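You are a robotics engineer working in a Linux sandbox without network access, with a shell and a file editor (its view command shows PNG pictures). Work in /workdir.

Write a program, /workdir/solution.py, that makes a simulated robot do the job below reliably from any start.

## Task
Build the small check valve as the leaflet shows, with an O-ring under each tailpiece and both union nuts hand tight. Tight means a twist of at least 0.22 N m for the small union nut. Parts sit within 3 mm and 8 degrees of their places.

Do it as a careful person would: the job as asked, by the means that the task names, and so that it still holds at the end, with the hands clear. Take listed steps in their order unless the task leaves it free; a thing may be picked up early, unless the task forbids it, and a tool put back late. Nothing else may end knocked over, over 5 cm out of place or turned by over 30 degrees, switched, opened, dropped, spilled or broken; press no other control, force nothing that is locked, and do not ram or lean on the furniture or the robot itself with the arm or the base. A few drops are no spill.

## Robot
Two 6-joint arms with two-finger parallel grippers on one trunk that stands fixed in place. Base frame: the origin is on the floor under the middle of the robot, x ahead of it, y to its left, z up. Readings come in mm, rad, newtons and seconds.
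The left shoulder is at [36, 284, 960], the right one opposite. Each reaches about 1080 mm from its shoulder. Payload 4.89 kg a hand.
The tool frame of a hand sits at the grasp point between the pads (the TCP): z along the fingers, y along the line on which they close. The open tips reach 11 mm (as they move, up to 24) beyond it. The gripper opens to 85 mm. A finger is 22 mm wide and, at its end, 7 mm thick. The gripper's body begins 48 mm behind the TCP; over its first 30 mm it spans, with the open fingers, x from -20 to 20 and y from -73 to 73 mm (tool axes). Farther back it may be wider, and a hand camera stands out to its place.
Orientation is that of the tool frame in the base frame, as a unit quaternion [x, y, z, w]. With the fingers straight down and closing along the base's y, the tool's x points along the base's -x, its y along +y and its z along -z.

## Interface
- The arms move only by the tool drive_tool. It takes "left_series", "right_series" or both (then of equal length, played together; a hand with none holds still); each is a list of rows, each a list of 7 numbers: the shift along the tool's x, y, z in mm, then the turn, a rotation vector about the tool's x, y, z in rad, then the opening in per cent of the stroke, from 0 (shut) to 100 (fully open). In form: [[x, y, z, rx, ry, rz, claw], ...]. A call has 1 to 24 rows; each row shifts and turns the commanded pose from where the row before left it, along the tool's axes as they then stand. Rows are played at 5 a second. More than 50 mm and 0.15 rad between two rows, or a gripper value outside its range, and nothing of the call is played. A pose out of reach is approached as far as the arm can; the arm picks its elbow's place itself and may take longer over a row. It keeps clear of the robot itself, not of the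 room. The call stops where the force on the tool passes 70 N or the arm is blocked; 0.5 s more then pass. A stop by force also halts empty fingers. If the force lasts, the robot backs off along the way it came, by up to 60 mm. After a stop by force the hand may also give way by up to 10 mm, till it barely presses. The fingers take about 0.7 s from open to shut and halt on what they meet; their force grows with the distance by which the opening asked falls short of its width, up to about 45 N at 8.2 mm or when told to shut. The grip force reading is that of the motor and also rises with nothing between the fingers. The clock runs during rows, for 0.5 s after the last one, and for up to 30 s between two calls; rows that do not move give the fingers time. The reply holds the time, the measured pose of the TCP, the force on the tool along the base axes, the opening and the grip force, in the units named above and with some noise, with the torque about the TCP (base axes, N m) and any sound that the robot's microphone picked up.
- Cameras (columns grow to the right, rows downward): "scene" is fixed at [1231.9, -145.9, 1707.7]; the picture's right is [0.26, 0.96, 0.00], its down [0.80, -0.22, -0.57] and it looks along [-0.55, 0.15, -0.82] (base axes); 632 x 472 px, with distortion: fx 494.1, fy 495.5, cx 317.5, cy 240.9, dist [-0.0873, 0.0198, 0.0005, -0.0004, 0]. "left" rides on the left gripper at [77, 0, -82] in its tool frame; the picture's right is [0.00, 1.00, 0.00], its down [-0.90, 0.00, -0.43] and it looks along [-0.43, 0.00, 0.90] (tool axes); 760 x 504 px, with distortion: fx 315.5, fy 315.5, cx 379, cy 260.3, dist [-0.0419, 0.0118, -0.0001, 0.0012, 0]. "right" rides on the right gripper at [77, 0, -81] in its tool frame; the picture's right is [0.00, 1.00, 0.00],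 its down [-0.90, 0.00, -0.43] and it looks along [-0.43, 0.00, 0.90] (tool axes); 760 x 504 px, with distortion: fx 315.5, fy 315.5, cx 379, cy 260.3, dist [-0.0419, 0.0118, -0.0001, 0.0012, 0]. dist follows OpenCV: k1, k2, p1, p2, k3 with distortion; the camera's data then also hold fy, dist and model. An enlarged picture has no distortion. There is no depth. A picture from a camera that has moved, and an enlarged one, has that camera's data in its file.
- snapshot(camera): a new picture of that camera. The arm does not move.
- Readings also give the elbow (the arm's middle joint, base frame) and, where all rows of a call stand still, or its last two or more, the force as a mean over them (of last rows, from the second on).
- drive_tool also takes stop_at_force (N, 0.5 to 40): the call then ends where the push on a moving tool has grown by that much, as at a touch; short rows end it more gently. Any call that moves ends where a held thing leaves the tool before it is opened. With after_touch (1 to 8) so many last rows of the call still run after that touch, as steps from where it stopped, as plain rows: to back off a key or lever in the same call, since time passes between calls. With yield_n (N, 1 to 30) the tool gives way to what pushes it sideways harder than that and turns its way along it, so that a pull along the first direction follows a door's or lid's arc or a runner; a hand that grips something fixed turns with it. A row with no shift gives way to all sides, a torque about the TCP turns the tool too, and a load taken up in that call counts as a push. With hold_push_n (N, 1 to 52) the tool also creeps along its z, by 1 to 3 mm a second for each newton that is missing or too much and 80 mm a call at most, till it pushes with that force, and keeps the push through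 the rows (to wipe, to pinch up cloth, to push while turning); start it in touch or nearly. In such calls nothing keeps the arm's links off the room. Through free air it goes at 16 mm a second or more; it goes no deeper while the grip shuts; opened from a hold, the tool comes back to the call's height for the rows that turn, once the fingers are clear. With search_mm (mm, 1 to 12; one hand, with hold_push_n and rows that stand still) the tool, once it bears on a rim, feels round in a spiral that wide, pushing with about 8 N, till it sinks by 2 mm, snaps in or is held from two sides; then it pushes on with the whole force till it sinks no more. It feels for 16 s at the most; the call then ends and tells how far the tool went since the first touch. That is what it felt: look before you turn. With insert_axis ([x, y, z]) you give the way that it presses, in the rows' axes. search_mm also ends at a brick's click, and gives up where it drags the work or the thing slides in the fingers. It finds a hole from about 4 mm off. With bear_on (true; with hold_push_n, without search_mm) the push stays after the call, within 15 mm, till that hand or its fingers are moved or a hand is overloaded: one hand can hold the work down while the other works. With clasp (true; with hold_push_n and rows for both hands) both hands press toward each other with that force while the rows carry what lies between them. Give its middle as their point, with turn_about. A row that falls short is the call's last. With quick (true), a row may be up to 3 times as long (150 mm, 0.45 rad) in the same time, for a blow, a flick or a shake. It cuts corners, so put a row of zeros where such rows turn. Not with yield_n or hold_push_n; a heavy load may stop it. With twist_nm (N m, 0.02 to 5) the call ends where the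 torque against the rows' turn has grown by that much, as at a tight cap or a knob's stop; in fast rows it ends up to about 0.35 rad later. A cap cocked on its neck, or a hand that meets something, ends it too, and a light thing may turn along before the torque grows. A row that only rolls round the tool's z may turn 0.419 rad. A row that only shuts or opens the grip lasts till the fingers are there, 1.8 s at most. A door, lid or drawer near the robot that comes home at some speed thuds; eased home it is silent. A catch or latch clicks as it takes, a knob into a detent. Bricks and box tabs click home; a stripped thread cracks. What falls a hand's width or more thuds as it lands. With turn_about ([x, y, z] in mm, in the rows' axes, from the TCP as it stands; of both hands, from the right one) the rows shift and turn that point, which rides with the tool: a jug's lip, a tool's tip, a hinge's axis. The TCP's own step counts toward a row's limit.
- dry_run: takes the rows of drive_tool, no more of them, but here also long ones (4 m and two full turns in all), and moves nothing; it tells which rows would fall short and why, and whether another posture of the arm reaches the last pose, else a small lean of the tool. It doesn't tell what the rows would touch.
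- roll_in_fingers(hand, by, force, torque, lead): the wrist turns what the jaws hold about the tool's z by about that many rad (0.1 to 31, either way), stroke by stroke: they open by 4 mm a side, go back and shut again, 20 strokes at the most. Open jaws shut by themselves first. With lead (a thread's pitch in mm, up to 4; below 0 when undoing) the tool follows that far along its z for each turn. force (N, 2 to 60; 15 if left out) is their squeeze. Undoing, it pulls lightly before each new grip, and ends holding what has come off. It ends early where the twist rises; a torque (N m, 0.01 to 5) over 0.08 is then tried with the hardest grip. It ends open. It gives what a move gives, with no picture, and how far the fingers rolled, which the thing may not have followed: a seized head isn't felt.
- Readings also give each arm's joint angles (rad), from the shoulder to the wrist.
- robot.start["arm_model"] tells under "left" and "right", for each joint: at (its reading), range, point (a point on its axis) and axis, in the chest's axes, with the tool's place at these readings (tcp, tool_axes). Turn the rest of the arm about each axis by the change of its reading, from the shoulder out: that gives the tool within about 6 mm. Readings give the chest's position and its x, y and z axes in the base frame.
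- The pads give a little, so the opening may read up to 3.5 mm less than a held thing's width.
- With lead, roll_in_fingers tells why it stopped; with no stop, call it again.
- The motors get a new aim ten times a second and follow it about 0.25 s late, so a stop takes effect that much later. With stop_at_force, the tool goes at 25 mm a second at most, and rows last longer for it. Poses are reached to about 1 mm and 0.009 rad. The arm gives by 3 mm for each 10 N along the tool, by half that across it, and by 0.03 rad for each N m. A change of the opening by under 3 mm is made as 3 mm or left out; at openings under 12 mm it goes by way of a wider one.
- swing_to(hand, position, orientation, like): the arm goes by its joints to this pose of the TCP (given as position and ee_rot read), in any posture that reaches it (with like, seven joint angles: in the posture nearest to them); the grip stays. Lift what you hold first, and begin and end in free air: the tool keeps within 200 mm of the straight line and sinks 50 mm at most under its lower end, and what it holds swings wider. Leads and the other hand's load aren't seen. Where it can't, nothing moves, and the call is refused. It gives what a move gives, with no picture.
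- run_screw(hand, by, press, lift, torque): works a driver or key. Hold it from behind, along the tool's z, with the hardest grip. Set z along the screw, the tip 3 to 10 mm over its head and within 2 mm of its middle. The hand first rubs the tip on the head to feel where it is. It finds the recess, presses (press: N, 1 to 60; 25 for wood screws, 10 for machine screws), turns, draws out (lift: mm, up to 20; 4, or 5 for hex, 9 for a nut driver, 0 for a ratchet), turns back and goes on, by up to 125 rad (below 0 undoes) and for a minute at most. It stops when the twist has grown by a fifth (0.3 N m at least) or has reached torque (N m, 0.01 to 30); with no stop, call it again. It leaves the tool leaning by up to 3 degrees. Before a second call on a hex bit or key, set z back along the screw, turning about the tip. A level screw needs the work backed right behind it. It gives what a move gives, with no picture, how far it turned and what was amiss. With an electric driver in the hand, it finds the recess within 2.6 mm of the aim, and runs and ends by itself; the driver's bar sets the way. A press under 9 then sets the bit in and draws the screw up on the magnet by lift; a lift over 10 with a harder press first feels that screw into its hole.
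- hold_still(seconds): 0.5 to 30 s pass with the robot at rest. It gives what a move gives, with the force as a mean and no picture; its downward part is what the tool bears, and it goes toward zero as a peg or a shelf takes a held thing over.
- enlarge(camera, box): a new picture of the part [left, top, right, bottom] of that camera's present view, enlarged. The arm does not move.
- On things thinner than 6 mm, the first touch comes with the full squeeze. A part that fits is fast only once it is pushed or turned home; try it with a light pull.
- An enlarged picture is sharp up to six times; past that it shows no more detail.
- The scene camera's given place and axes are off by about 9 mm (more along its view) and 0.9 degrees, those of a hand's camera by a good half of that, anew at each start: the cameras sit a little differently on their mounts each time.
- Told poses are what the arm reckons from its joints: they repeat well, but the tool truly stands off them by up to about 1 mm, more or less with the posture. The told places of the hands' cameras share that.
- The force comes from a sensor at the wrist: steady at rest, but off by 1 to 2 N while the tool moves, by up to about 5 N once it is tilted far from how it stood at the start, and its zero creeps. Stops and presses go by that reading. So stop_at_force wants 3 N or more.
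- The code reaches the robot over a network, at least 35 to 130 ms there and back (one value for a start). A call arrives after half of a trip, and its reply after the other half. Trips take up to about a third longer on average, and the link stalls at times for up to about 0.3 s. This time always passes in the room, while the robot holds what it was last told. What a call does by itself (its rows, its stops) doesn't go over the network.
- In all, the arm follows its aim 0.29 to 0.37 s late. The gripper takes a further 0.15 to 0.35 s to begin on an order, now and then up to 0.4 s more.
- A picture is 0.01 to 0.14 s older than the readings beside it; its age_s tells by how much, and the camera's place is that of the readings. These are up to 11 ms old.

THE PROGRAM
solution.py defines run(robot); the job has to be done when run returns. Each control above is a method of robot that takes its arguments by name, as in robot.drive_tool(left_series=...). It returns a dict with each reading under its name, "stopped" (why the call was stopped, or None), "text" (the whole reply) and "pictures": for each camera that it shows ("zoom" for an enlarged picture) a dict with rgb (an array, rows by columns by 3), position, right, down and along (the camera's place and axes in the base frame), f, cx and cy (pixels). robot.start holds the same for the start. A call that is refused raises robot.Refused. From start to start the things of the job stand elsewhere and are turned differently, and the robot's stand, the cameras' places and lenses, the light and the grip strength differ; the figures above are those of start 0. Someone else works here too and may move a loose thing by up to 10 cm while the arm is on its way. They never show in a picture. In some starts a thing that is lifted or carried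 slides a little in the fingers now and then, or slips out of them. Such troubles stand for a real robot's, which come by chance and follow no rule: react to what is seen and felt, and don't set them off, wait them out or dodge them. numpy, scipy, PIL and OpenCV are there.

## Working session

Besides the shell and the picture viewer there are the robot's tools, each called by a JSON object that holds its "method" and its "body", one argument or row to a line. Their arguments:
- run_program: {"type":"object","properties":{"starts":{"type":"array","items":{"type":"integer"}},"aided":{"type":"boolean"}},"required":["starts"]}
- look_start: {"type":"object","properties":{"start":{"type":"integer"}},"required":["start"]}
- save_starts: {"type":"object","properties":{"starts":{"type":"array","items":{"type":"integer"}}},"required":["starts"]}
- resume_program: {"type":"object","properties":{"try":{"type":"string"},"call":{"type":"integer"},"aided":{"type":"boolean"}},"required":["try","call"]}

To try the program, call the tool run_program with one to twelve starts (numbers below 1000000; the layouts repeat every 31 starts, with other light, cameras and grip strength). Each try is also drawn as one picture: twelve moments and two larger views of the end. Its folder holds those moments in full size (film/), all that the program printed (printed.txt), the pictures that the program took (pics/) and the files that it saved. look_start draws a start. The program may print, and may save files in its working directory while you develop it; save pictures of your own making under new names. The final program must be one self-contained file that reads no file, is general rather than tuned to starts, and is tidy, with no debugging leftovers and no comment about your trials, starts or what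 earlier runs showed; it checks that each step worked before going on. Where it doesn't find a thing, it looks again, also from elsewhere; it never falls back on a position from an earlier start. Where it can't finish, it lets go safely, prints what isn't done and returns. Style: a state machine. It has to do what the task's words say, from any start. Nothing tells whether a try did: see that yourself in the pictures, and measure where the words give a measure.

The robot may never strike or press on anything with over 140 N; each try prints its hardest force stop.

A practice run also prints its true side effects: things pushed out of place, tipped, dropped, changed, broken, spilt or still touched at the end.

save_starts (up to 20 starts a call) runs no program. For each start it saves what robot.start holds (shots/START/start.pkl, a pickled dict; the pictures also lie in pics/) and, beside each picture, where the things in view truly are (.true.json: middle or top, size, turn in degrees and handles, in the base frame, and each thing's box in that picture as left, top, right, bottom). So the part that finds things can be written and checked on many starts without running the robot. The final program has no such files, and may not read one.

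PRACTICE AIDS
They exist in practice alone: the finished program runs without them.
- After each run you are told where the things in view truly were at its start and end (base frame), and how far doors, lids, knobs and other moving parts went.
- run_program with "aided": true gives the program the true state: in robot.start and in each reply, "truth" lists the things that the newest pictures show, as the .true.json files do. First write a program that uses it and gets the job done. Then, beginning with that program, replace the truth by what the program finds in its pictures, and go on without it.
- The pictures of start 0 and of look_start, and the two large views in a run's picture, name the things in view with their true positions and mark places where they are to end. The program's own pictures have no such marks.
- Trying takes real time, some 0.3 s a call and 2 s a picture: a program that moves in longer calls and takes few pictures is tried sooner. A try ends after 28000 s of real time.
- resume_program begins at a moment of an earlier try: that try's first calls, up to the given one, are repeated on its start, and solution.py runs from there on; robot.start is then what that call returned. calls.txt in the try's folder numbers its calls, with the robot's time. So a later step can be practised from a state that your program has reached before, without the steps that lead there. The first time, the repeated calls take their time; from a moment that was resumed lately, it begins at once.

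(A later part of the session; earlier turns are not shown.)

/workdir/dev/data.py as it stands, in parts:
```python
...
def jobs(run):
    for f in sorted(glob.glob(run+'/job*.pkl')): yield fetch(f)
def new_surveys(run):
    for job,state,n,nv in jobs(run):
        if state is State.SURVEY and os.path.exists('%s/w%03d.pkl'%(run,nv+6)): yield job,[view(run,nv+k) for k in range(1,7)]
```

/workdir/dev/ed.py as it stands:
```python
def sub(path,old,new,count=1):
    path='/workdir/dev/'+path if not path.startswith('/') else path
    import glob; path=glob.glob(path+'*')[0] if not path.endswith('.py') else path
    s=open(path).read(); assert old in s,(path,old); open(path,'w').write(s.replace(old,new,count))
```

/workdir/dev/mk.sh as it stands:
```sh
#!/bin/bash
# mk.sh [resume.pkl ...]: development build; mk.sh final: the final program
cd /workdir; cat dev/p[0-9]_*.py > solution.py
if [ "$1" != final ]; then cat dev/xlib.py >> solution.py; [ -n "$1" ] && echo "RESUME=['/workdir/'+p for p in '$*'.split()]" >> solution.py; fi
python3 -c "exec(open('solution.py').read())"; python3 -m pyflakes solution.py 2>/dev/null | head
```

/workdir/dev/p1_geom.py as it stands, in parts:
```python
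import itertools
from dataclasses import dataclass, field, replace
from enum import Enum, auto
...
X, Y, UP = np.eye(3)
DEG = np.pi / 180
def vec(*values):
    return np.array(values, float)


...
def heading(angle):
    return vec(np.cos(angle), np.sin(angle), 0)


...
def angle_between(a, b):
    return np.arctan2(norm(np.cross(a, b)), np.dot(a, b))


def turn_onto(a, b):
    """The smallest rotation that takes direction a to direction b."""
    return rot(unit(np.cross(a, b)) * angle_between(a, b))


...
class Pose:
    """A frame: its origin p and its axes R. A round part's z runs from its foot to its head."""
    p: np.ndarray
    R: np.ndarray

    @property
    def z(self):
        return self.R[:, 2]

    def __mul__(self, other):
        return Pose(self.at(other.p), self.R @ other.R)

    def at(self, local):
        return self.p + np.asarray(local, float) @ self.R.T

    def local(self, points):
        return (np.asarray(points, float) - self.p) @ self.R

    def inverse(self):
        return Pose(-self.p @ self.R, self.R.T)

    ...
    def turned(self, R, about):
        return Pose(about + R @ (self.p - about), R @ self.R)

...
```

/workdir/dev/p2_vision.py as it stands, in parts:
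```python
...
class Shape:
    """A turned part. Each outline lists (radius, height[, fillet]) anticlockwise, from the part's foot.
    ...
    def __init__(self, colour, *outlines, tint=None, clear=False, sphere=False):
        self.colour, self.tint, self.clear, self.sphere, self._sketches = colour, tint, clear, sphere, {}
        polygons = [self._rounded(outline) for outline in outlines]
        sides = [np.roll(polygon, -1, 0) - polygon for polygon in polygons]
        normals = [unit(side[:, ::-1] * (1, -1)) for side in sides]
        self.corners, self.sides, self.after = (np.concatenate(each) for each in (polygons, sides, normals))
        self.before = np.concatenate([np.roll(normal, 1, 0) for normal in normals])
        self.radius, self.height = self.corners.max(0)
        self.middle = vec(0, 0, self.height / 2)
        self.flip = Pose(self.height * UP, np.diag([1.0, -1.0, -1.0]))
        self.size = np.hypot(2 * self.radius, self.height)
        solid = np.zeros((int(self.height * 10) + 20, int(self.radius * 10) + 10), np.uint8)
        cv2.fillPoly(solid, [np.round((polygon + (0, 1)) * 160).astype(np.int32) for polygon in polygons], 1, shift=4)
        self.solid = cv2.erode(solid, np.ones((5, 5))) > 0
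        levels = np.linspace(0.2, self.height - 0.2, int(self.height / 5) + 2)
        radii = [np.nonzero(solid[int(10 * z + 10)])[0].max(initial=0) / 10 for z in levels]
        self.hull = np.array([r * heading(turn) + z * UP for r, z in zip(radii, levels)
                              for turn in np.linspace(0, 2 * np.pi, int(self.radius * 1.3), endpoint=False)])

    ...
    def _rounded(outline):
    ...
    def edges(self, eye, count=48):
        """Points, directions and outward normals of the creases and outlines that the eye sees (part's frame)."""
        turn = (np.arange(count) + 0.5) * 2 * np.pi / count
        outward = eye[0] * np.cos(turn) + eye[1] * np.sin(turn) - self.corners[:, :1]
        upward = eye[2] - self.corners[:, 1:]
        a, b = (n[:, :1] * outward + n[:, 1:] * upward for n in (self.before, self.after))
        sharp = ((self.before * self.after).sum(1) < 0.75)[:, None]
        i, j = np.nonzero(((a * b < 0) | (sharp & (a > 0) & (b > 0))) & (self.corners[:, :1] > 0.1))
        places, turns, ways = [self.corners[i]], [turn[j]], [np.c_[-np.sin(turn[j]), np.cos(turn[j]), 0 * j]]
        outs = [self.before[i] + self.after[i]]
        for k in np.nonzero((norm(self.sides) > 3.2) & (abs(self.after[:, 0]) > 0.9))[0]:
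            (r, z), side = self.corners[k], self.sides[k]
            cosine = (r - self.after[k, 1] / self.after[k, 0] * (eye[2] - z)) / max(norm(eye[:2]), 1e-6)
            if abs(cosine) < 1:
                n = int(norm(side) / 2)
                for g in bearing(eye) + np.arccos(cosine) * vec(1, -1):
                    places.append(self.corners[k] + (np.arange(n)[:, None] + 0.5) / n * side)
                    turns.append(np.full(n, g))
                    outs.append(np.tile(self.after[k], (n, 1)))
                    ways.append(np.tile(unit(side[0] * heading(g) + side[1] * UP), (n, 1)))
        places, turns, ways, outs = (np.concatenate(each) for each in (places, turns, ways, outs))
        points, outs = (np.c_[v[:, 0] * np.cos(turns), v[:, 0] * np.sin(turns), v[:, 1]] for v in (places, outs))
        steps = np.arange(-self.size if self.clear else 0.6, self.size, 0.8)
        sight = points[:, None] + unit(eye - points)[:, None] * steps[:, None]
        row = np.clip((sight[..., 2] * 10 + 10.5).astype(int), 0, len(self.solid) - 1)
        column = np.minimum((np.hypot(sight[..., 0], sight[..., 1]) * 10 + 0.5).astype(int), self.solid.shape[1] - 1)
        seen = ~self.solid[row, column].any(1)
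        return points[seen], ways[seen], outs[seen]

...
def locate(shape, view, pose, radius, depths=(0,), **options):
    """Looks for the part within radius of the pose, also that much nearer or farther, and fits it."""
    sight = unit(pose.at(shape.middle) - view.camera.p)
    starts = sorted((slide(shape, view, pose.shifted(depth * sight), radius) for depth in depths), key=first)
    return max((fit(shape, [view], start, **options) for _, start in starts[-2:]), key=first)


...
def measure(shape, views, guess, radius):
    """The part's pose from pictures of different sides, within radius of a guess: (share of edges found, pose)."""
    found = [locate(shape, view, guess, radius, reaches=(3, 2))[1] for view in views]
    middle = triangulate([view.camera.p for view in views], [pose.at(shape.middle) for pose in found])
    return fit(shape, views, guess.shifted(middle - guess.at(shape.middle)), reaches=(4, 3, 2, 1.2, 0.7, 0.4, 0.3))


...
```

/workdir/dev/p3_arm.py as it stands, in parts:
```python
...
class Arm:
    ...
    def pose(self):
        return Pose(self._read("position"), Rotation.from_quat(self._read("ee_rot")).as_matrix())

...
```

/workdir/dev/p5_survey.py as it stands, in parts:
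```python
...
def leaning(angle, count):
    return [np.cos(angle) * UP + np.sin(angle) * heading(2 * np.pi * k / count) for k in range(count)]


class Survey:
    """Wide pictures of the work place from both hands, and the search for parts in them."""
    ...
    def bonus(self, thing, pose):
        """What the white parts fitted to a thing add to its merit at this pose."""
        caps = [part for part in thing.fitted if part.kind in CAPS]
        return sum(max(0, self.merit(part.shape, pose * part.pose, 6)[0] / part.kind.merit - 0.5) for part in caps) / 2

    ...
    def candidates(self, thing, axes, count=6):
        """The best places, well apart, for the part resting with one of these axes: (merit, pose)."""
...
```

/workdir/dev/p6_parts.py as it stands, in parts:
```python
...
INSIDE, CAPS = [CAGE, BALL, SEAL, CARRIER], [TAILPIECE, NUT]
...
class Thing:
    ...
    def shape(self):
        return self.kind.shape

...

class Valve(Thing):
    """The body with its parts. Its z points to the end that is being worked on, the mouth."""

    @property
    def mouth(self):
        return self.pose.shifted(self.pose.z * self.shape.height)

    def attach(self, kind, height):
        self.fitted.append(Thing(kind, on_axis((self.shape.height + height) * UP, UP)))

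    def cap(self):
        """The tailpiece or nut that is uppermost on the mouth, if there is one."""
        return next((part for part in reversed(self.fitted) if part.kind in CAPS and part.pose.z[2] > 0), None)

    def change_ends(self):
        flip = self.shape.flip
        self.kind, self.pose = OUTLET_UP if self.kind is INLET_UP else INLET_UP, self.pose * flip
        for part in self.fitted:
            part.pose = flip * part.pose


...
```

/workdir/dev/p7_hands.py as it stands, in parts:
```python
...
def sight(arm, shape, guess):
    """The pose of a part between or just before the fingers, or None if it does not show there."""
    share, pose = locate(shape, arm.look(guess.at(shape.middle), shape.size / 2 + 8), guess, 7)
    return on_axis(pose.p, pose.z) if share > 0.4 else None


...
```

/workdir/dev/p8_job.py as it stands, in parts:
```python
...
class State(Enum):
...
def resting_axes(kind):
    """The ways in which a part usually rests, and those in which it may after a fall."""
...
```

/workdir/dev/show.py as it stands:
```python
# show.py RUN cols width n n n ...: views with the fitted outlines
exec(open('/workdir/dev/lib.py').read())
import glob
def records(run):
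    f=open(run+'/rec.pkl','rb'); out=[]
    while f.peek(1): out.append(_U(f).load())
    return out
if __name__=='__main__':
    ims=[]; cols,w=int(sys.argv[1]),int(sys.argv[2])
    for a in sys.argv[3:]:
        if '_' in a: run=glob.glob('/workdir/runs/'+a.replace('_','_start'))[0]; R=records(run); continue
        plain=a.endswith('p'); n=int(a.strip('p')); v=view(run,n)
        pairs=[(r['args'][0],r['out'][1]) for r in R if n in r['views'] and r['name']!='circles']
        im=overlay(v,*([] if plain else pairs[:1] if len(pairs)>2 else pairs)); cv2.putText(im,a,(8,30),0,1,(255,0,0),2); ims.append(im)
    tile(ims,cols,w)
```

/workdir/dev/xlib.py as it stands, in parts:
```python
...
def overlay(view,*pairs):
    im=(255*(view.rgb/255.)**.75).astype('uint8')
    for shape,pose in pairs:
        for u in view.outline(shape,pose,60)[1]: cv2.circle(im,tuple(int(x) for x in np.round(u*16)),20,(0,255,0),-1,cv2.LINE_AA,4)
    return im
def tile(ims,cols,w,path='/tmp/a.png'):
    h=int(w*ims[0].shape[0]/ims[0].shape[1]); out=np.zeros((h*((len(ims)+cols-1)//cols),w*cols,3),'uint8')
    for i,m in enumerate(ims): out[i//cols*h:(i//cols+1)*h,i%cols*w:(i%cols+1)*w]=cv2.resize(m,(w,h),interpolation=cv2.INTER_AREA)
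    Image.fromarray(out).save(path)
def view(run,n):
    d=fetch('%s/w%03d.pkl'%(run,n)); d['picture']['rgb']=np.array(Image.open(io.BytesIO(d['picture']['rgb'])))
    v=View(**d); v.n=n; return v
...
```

```bash
cd /workdir && head -22 dev/p1_geom.py && cat > /tmp/e.py <<'E'
exec(open('/workdir/dev/ed.py').read())
sub('p2_','''        polygons = [self._rounded(outline) for outline in outlines]
''','''        self.outlines, polygons = outlines, [self._rounded(outline) for outline in outlines]
''')
sub('p2_','''        self.radius, self.height = self.corners.max(0)
        self.middle = vec(0, 0, self.height / 2)
        self.flip = Pose(self.height * UP, np.diag([1.0, -1.0, -1.0]))
''','''        self.radius, self.base, self.height = self.corners[:, 0].max(), self.corners[:, 1].min(), np.ptp(self.corners[:, 1])
        self.middle = (self.base + self.height / 2) * UP
        self.flip = Pose(2 * self.middle, np.diag([1.0, -1.0, -1.0]))
''')
sub('p2_','''        cv2.fillPoly(solid, [np.round((polygon + (0, 1)) * 160).astype(np.int32) for polygon in polygons], 1, shift=4)
''','''        for polygon in polygons:
            cv2.fillPoly(solid, [np.round((polygon + (0, 1 - self.base)) * 160).astype(np.int32)], 1, shift=4)
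''')
sub('p2_','''r * heading(turn) + z * UP for r, z in zip(radii, levels)''','''r * heading(turn) + (self.base + z) * UP for r, z in zip(radii, levels)''')
sub('p2_','''np.clip((sight[..., 2] * 10 + 10.5)''','''np.clip(((sight[..., 2] - self.base) * 10 + 10.5)''')
sub('p6_','''    @property
    def hull(self):
''','''    @property
    def figure(self):
        """The shape by which it is measured."""
        return self.shape

    @property
    def hull(self):
''')
sub('p6_','''class Valve(Thing):
    """The body with its parts. Its z points to the end that is being worked on, the mouth."""

''','''@functools.cache
def assembly(body, caps):
    """The shape of the body with these caps on it, each as (kind, height of its foot, 1 or -1 for the way it points)."""
    outlines = [[(r, height + way * z, *fillet) for r, z, *fillet in kind.shape.outlines[0][::way]] for kind, height, way in caps]
    return Shape("white", *body.shape.outlines, *outlines) if caps else body.shape


class Valve(Thing):
    """The body with its parts. Its z points to the end that is being worked on, the mouth."""

    @property
    def figure(self):
        caps = [part for part in self.fitted if part.kind in CAPS]
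        return assembly(self.kind, tuple((cap.kind, round(cap.pose.p[2], 1), round(cap.pose.z[2])) for cap in caps))

''')
sub('p1_','import itertools\n','import functools\nimport itertools\n')
E
python3 /tmp/e.py; dev/mk.sh; cat dev/data.py dev/lib.py
```

```text
import itertools
from dataclasses import dataclass, field, replace
from enum import Enum, auto

import cv2
import numpy as np
from numpy.lib.stride_tricks import sliding_window_view
from scipy.optimize import least_squares
from scipy.spatial import KDTree
from scipy.spatial.distance import cdist
from scipy.spatial.transform import Rotation

# ---------------------------------------------------------------- geometry (mm, rad)

X, Y, UP = np.eye(3)
DEG = np.pi / 180


def vec(*values):
    return np.array(values, float)


exec(open('/workdir/dev/show.py').read().split("if __name__")[0])
def old_survey(r):
    W=[np.percentile(np.array(Image.open(sorted(glob.glob(r+'/pics/*%s.png'%h))[0]).convert('RGB')).reshape(-1,3),85,axis=0) for h in('right','left')]; vs=[]
    for i,f in enumerate(sorted(glob.glob(r+'/v*survey.pkl'))):
        d=pickle.load(open(f,'rb')); tool=Pose(*d['tool']); vs.append(View(dict(rgb=d['rgb'],f=d['focal'][0],fy=d['focal'][1],cx=d['centre'][0],cy=d['centre'][1],dist=d['dist']),tool,tool.inverse()*Pose(*d['camera']),d['width'],W[i//3]))
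    T=pickle.load(open(r+'/truth.pkl','rb')); b=Pose(*T['board']); b.p[2]=770
    return vs,b,T['truth']
OLD=sorted(glob.glob('/workdir/runs/03[01]_start*'))
def jobs(run):
    for f in sorted(glob.glob(run+'/job*.pkl')): yield fetch(f)
def new_surveys(run):
    for job,state,n,nv in jobs(run):
        if state is State.SURVEY and os.path.exists('%s/w%03d.pkl'%(run,nv+6)): yield job,[view(run,nv+k) for k in range(1,7)]
import glob as _g
for _f in sorted(_g.glob('/workdir/dev/p[0-9]_*.py'))+['/workdir/dev/xlib.py']: exec(compile(open(_f).read(),_f,'exec'))
```

```bash
cd /workdir && cat > /tmp/f.py <<'E'
exec(open('/workdir/dev/data.py').read())
ims=[]
def search(shape,v,guess,rad=7):
    best=locate(shape,v,guess,rad); first_=best[0]
    if best[0]<0.7:
        for axis in leaning(10*DEG,6):
            g=guess.turned(turn_onto(guess.z,guess.R@axis),guess.at(shape.middle))
            s,p=locate(shape,v,g,rad+5,(-6,0,6))
            if s>best[0]+0.03: best=(s,p)
    return first_,best
for s in (94,62,67,69,77):
    run='/workdir/runs/040_start%d'%s; R=records(run); J=list(jobs(run))
    for (job,st,n,nv),nxt in zip(J,J[1:]+[(0,0,0,999)]):
        if st in (State.TIGHTEN,State.TURN_OVER,State.STAND) and job.valve.cap() or st is State.STAND and len(job.valve.fitted)>6:
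            valve=job.valve; fig=valve.figure
            for r in R:
                if nv<r['views'][0]<=nxt[3] and r['name']!='circles':
                    g=r['args'][1]; g=g*valve.cap().pose.inverse() if r['args'][0] is not valve.shape else g
                    V=[view(run,k) for k in r['views']]; t0=time.time()
                    if len(V)==1: f,(sh,p)=search(fig,V[0],g)
                    else: f=0; sh,p=measure(fig,V,g,12)
                    T=[t for t in r['truth'] if t['name']=='clear valve body']
                    print(s,st.name,r['by'],r['views'],'old %.2f first %.2f best %.2f'%(r['out'][0],f,sh),'tilt %.1f'%(angle_between(p.z,UP)/DEG),[((vec(*t['centre'])-p.at(valve.shape.middle)).round(1),t['tilt']) for t in T],'%.1fs'%(time.time()-t0))
                    if s==94: ims+=[overlay(v,(fig,p)) for v in V]
tile(ims[:20],5,340)
E
python3 /tmp/f.py
```

```text
94 TIGHTEN sight [131] old 0.61 first 0.68 best 0.68 tilt 0.2 [(array([ 0.7, -0.8, -1.5]), 0)] 1.3s
94 TIGHTEN sight [132] old 0.66 first 0.64 best 0.64 tilt 0.2 [(array([ 0.1,  1.1, -1.9]), 0)] 1.3s
94 TIGHTEN sight [173] old 0.60 first 0.64 best 0.64 tilt 0.4 [(array([ 0.3,  0.7, -1.1]), 180)] 1.8s
94 TIGHTEN sight [174] old 0.53 first 0.62 best 0.62 tilt 0.1 [(array([-0.4,  0.9, -1.1]), 180)] 1.7s
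94 TURN_OVER sight [175] old 0.67 first 0.66 best 0.66 tilt 10.6 [(array([-0.9, -0.1, -1.3]), 10)] 2.0s
94 TURN_OVER sight [176] old 0.36 first 0.41 best 0.41 tilt 10.5 [(array([-2.4,  0.4, -6.5]), 10)] 1.9s
94 TURN_OVER sight [177] old 0.46 first 0.44 best 0.44 tilt 0.8 [(array([ 1.3, -0.7, -5.5]), 1)] 2.0s
94 STAND find_top [178, 179] old 0.26 first 0.00 best 0.34 tilt 0.6 [(array([-6.3,  0.7, -4.6]), 0)] 0.5s
94 STAND inspect [186, 187] old 0.28 first 0.00 best 0.49 tilt 0.1 [(array([-0.8,  0.4, -0.1]), 0)] 0.5s
94 STAND pick [188] old 0.41 first 0.36 best 0.36 tilt 2.6 [(array([ 0.1, -1.6, 16. ]), 0)] 2.0s
94 STAND inspect [201, 202] old 0.27 first 0.00 best 0.52 tilt 0.1 [(array([-0.9,  0.4, -0.1]), 0)] 0.5s
94 STAND pick [203] old 0.36 first 0.34 best 0.34 tilt 4.9 [(array([-0.6, -3.5, 16.5]), 0)] 2.0s
94 STAND inspect [210, 211] old 0.26 first 0.00 best 0.50 tilt 179.9 [(array([-0.8,  0.5,  0.1]), 0)] 0.5s
94 STAND pick [212] old 0.30 first 0.30 best 0.30 tilt 177.6 [(array([-0.7,  2.3, 15.1]), 0)] 2.0s
94 STAND inspect [213, 214] old 0.17 first 0.00 best 0.28 tilt 89.0 [(array([ 14.5, -17.2,   1.1]), 90)] 0.5s
62 TIGHTEN sight [100] old 0.58 first 0.66 best 0.66 tilt 0.8 [(array([ 0.2, -0.1,  0.2]), 1)] 1.3s
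62 TIGHTEN sight [101] old 0.54 first 0.57 best 0.57 tilt 0.4 [(array([0.2, 0.3, 0.7]), 1)] 1.3s
62 TIGHTEN sight [136] old 0.60 first 0.61 best 0.61 tilt 1.1 [(array([0.3, 0.1, 0.6]), 179)] 1.8s
62 TIGHTEN sight [137] old 0.55 first 0.57 best 0.57 tilt 0.2 [(array([0. , 1.3, 0.5]), 180)] 1.8s
62 TURN_OVER sight [138] old 0.63 first 0.60 best 0.60 tilt 10.1 [(array([-0.4, -0.1, -0.1]), 10)] 1.6s
62 TURN_OVER sight [139] old 0.56 first 0.58 best 0.58 tilt 10.6 [(array([-0.2, -0.3,  0.1]), 10)] 1.8s
62 TURN_OVER sight [140] old 0.50 first 0.63 best 0.63 tilt 0.7 [(array([ 0.7, -0. ,  0.9]), 0)] 1.8s
62 STAND find_top [141, 142] old 0.60 first 0.00 best 0.54 tilt 0.7 [(array([ 0.9, -0.3,  1.3]), 0)] 0.5s
67 TIGHTEN sight [111] old 0.61 first 0.76 best 0.76 tilt 0.1 [(array([ 0.7,  0.1, -0.6]), 0)] 0.1s
67 TIGHTEN sight [112] old 0.58 first 0.73 best 0.73 tilt 0.4 [(array([-0.2, -0.1,  0.2]), 0)] 0.1s
67 TIGHTEN sight [147] old 0.62 first 0.68 best 0.68 tilt 0.6 [(array([ 0.8, -0.4, -0.7]), 180)] 1.8s
67 TIGHTEN sight [148] old 0.60 first 0.67 best 0.67 tilt 0.3 [(array([-0. , -0.7, -1.1]), 179)] 1.6s
67 TURN_OVER sight [149] old 0.65 first 0.65 best 0.65 tilt 10.5 [(array([-0.2,  0.1, -0.4]), 10)] 1.8s
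67 TURN_OVER sight [150] old 0.61 first 0.63 best 0.63 tilt 10.8 [(array([ 0.3, -0.5, -0.3]), 10)] 1.9s
67 TURN_OVER sight [151] old 0.57 first 0.61 best 0.61 tilt 0.7 [(array([ 1.2, -1.3, -0.2]), 0)] 1.9s
67 STAND find_top [152, 153] old 0.71 first 0.00 best 0.58 tilt 0.4 [(array([ 0.7, -0.7, -0.5]), 0)] 0.6s
69 TIGHTEN sight [134] old 0.53 first 0.71 best 0.71 tilt 0.5 [(array([ 0.1,  0.8, -0.4]), 0)] 0.1s
69 TIGHTEN sight [135] old 0.52 first 0.64 best 0.64 tilt 1.7 [(array([-1.1,  0.7,  0. ]), 1)] 1.4s
69 STAND inspect [145, 146] old 0.13 first 0.00 best 0.25 tilt 89.4 [(array([ 165.8, -236.5,   62.7]), 173)] 0.3s
77 TIGHTEN sight [103] old 0.58 first 0.65 best 0.65 tilt 1.1 [(array([-0. ,  0.2, -0.6]), 0)] 1.4s
77 TIGHTEN sight [104] old 0.58 first 0.66 best 0.66 tilt 0.6 [(array([ 0.9,  1. , -1. ]), 0)] 1.5s
77 TIGHTEN sight [144] old 0.58 first 0.58 best 0.58 tilt 0.9 [(array([1. , 0.8, 1.1]), 180)] 1.8s
77 TIGHTEN sight [145] old 0.60 first 0.59 best 0.59 tilt 1.0 [(array([1.1, 0.8, 1.3]), 179)] 1.8s
77 TURN_OVER sight [146] old 0.62 first 0.62 best 0.62 tilt 10.2 [(array([-0.6,  0.3, -1. ]), 10)] 1.6s
77 TURN_OVER sight [147] old 0.58 first 0.63 best 0.63 tilt 10.2 [(array([-0.2,  1. , -1.3]), 10)] 1.6s
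77 TURN_OVER sight [148] old 0.55 first 0.59 best 0.59 tilt 0.8 [(array([ 0.5,  0.7, -0.5]), 0)] 1.8s
77 STAND find_top [149, 150] old 0.63 first 0.00 best 0.57 tilt 0.9 [(array([ 0.9, -0. , -0.3]), 0)] 0.6s
```

View /tmp/a.png

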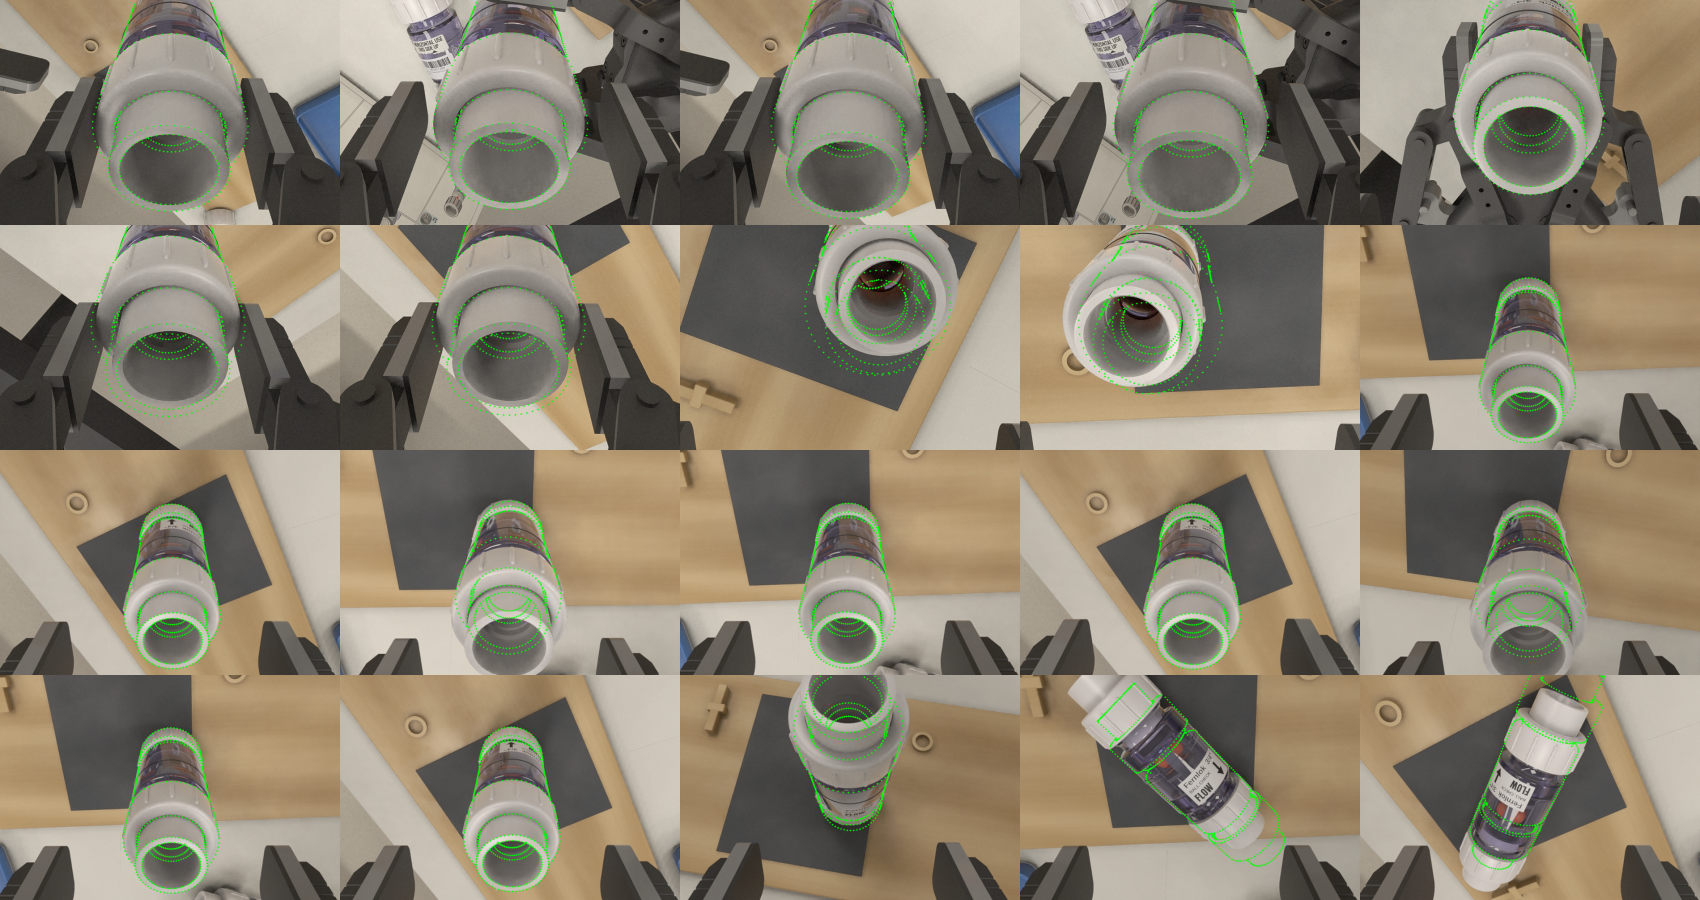

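```bash
cd /workdir && cat > /tmp/s.py <<'E'
exec(open('/workdir/dev/data.py').read())
for s in (94,69,68,65):
    run='/workdir/runs/040_start%d'%s; k=0
    for job,V in new_surveys(run):
        if len(job.valve.fitted)<7: continue
        k+=1
        if k>2 and s!=94 or (s==94 and k in(1,3)): continue
        sv=Survey(job.bench,[V[:3],V[3:]]); v=job.valve
        for st in (0,1):
            C=sv.candidates(v,resting_axes(v.kind)[st])[:3]
            print(s,len(v.fitted),len(job.doubts),st,' | '.join('%.2f (%.2f) %s t%d'%(m,sv.bonus(v,sv.bench.board.inverse()*p),p.at(v.shape.middle).round(),angle_between(p.z,UP)/DEG) for m,p in C))
E
python3 /tmp/s.py
```

```text
94 10 2 0 0.17 (0.00) [596. 177. 785.] t90 | 0.14 (0.00) [575. 184. 785.] t90 | 0.12 (0.00) [554. 193. 839.] t0
94 10 2 1 0.18 (0.00) [594. 179. 785.] t90 | 0.15 (0.00) [579. 176. 838.] t180 | 0.15 (0.00) [571. 185. 785.] t90
94 10 2 0 0.34 (0.20) [708. -47. 849.] t0 | 0.19 (0.00) [581. 183. 785.] t90 | 0.18 (0.00) [560. 198. 785.] t90
94 10 2 1 0.43 (0.27) [711. -47. 849.] t180 | 0.18 (0.00) [583. 183. 785.] t90 | 0.18 (0.07) [634. 162. 785.] t90
69 7 1 0 0.31 (0.00) [653.  38. 850.] t0 | 0.27 (0.00) [480. 281. 785.] t90 | 0.23 (0.06) [510. 266. 785.] t90
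69 7 1 1 0.27 (0.00) [482. 280. 785.] t90 | 0.20 (0.00) [519. 262. 812.] t180 | 0.17 (0.00) [518. 296. 785.] t90
69 7 2 0 0.36 (0.00) [655.  39. 850.] t0 | 0.18 (0.00) [483. 278. 785.] t90 | 0.17 (0.00) [463. 290. 785.] t90
69 7 2 1 0.19 (0.00) [493. 274. 785.] t90 | 0.18 (0.00) [471. 286. 785.] t90 | 0.16 (0.00) [523. 266. 812.] t180
68 8 0 0 0.36 (0.03) [690.  -9. 849.] t0 | 0.24 (0.00) [534. 235. 785.] t90 | 0.19 (0.02) [564. 222. 785.] t90
68 8 0 1 0.24 (0.00) [545. 229. 785.] t90 | 0.19 (0.00) [525. 238. 785.] t90 | 0.18 (0.00) [570. 213. 813.] t180
68 7 0 0 0.39 (0.00) [690. -10. 849.] t0 | 0.19 (0.00) [547. 227. 785.] t90 | 0.16 (0.00) [526. 236. 785.] t90
68 7 0 1 0.18 (0.00) [535. 233. 785.] t90 | 0.16 (0.00) [556. 223. 785.] t90 | 0.15 (0.00) [573. 214. 812.] t180
65 7 0 0 0.35 (0.03) [721. -90. 850.] t0 | 0.20 (0.10) [636. 108. 785.] t90 | 0.18 (0.00) [597. 124. 785.] t90
65 7 0 1 0.18 (0.00) [583. 133. 785.] t90 | 0.17 (0.00) [616. 123. 812.] t180 | 0.16 (0.00) [601. 124. 785.] t90
65 7 0 0 0.32 (0.01) [721. -92. 850.] t0 | 0.18 (0.00) [595. 126. 785.] t90 | 0.17 (0.03) [633. 108. 785.] t90
65 7 0 1 0.19 (0.00) [622. 115. 812.] t180 | 0.19 (0.00) [592. 127. 785.] t90 | 0.17 (0.00) [559. 141. 785.] t90
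```

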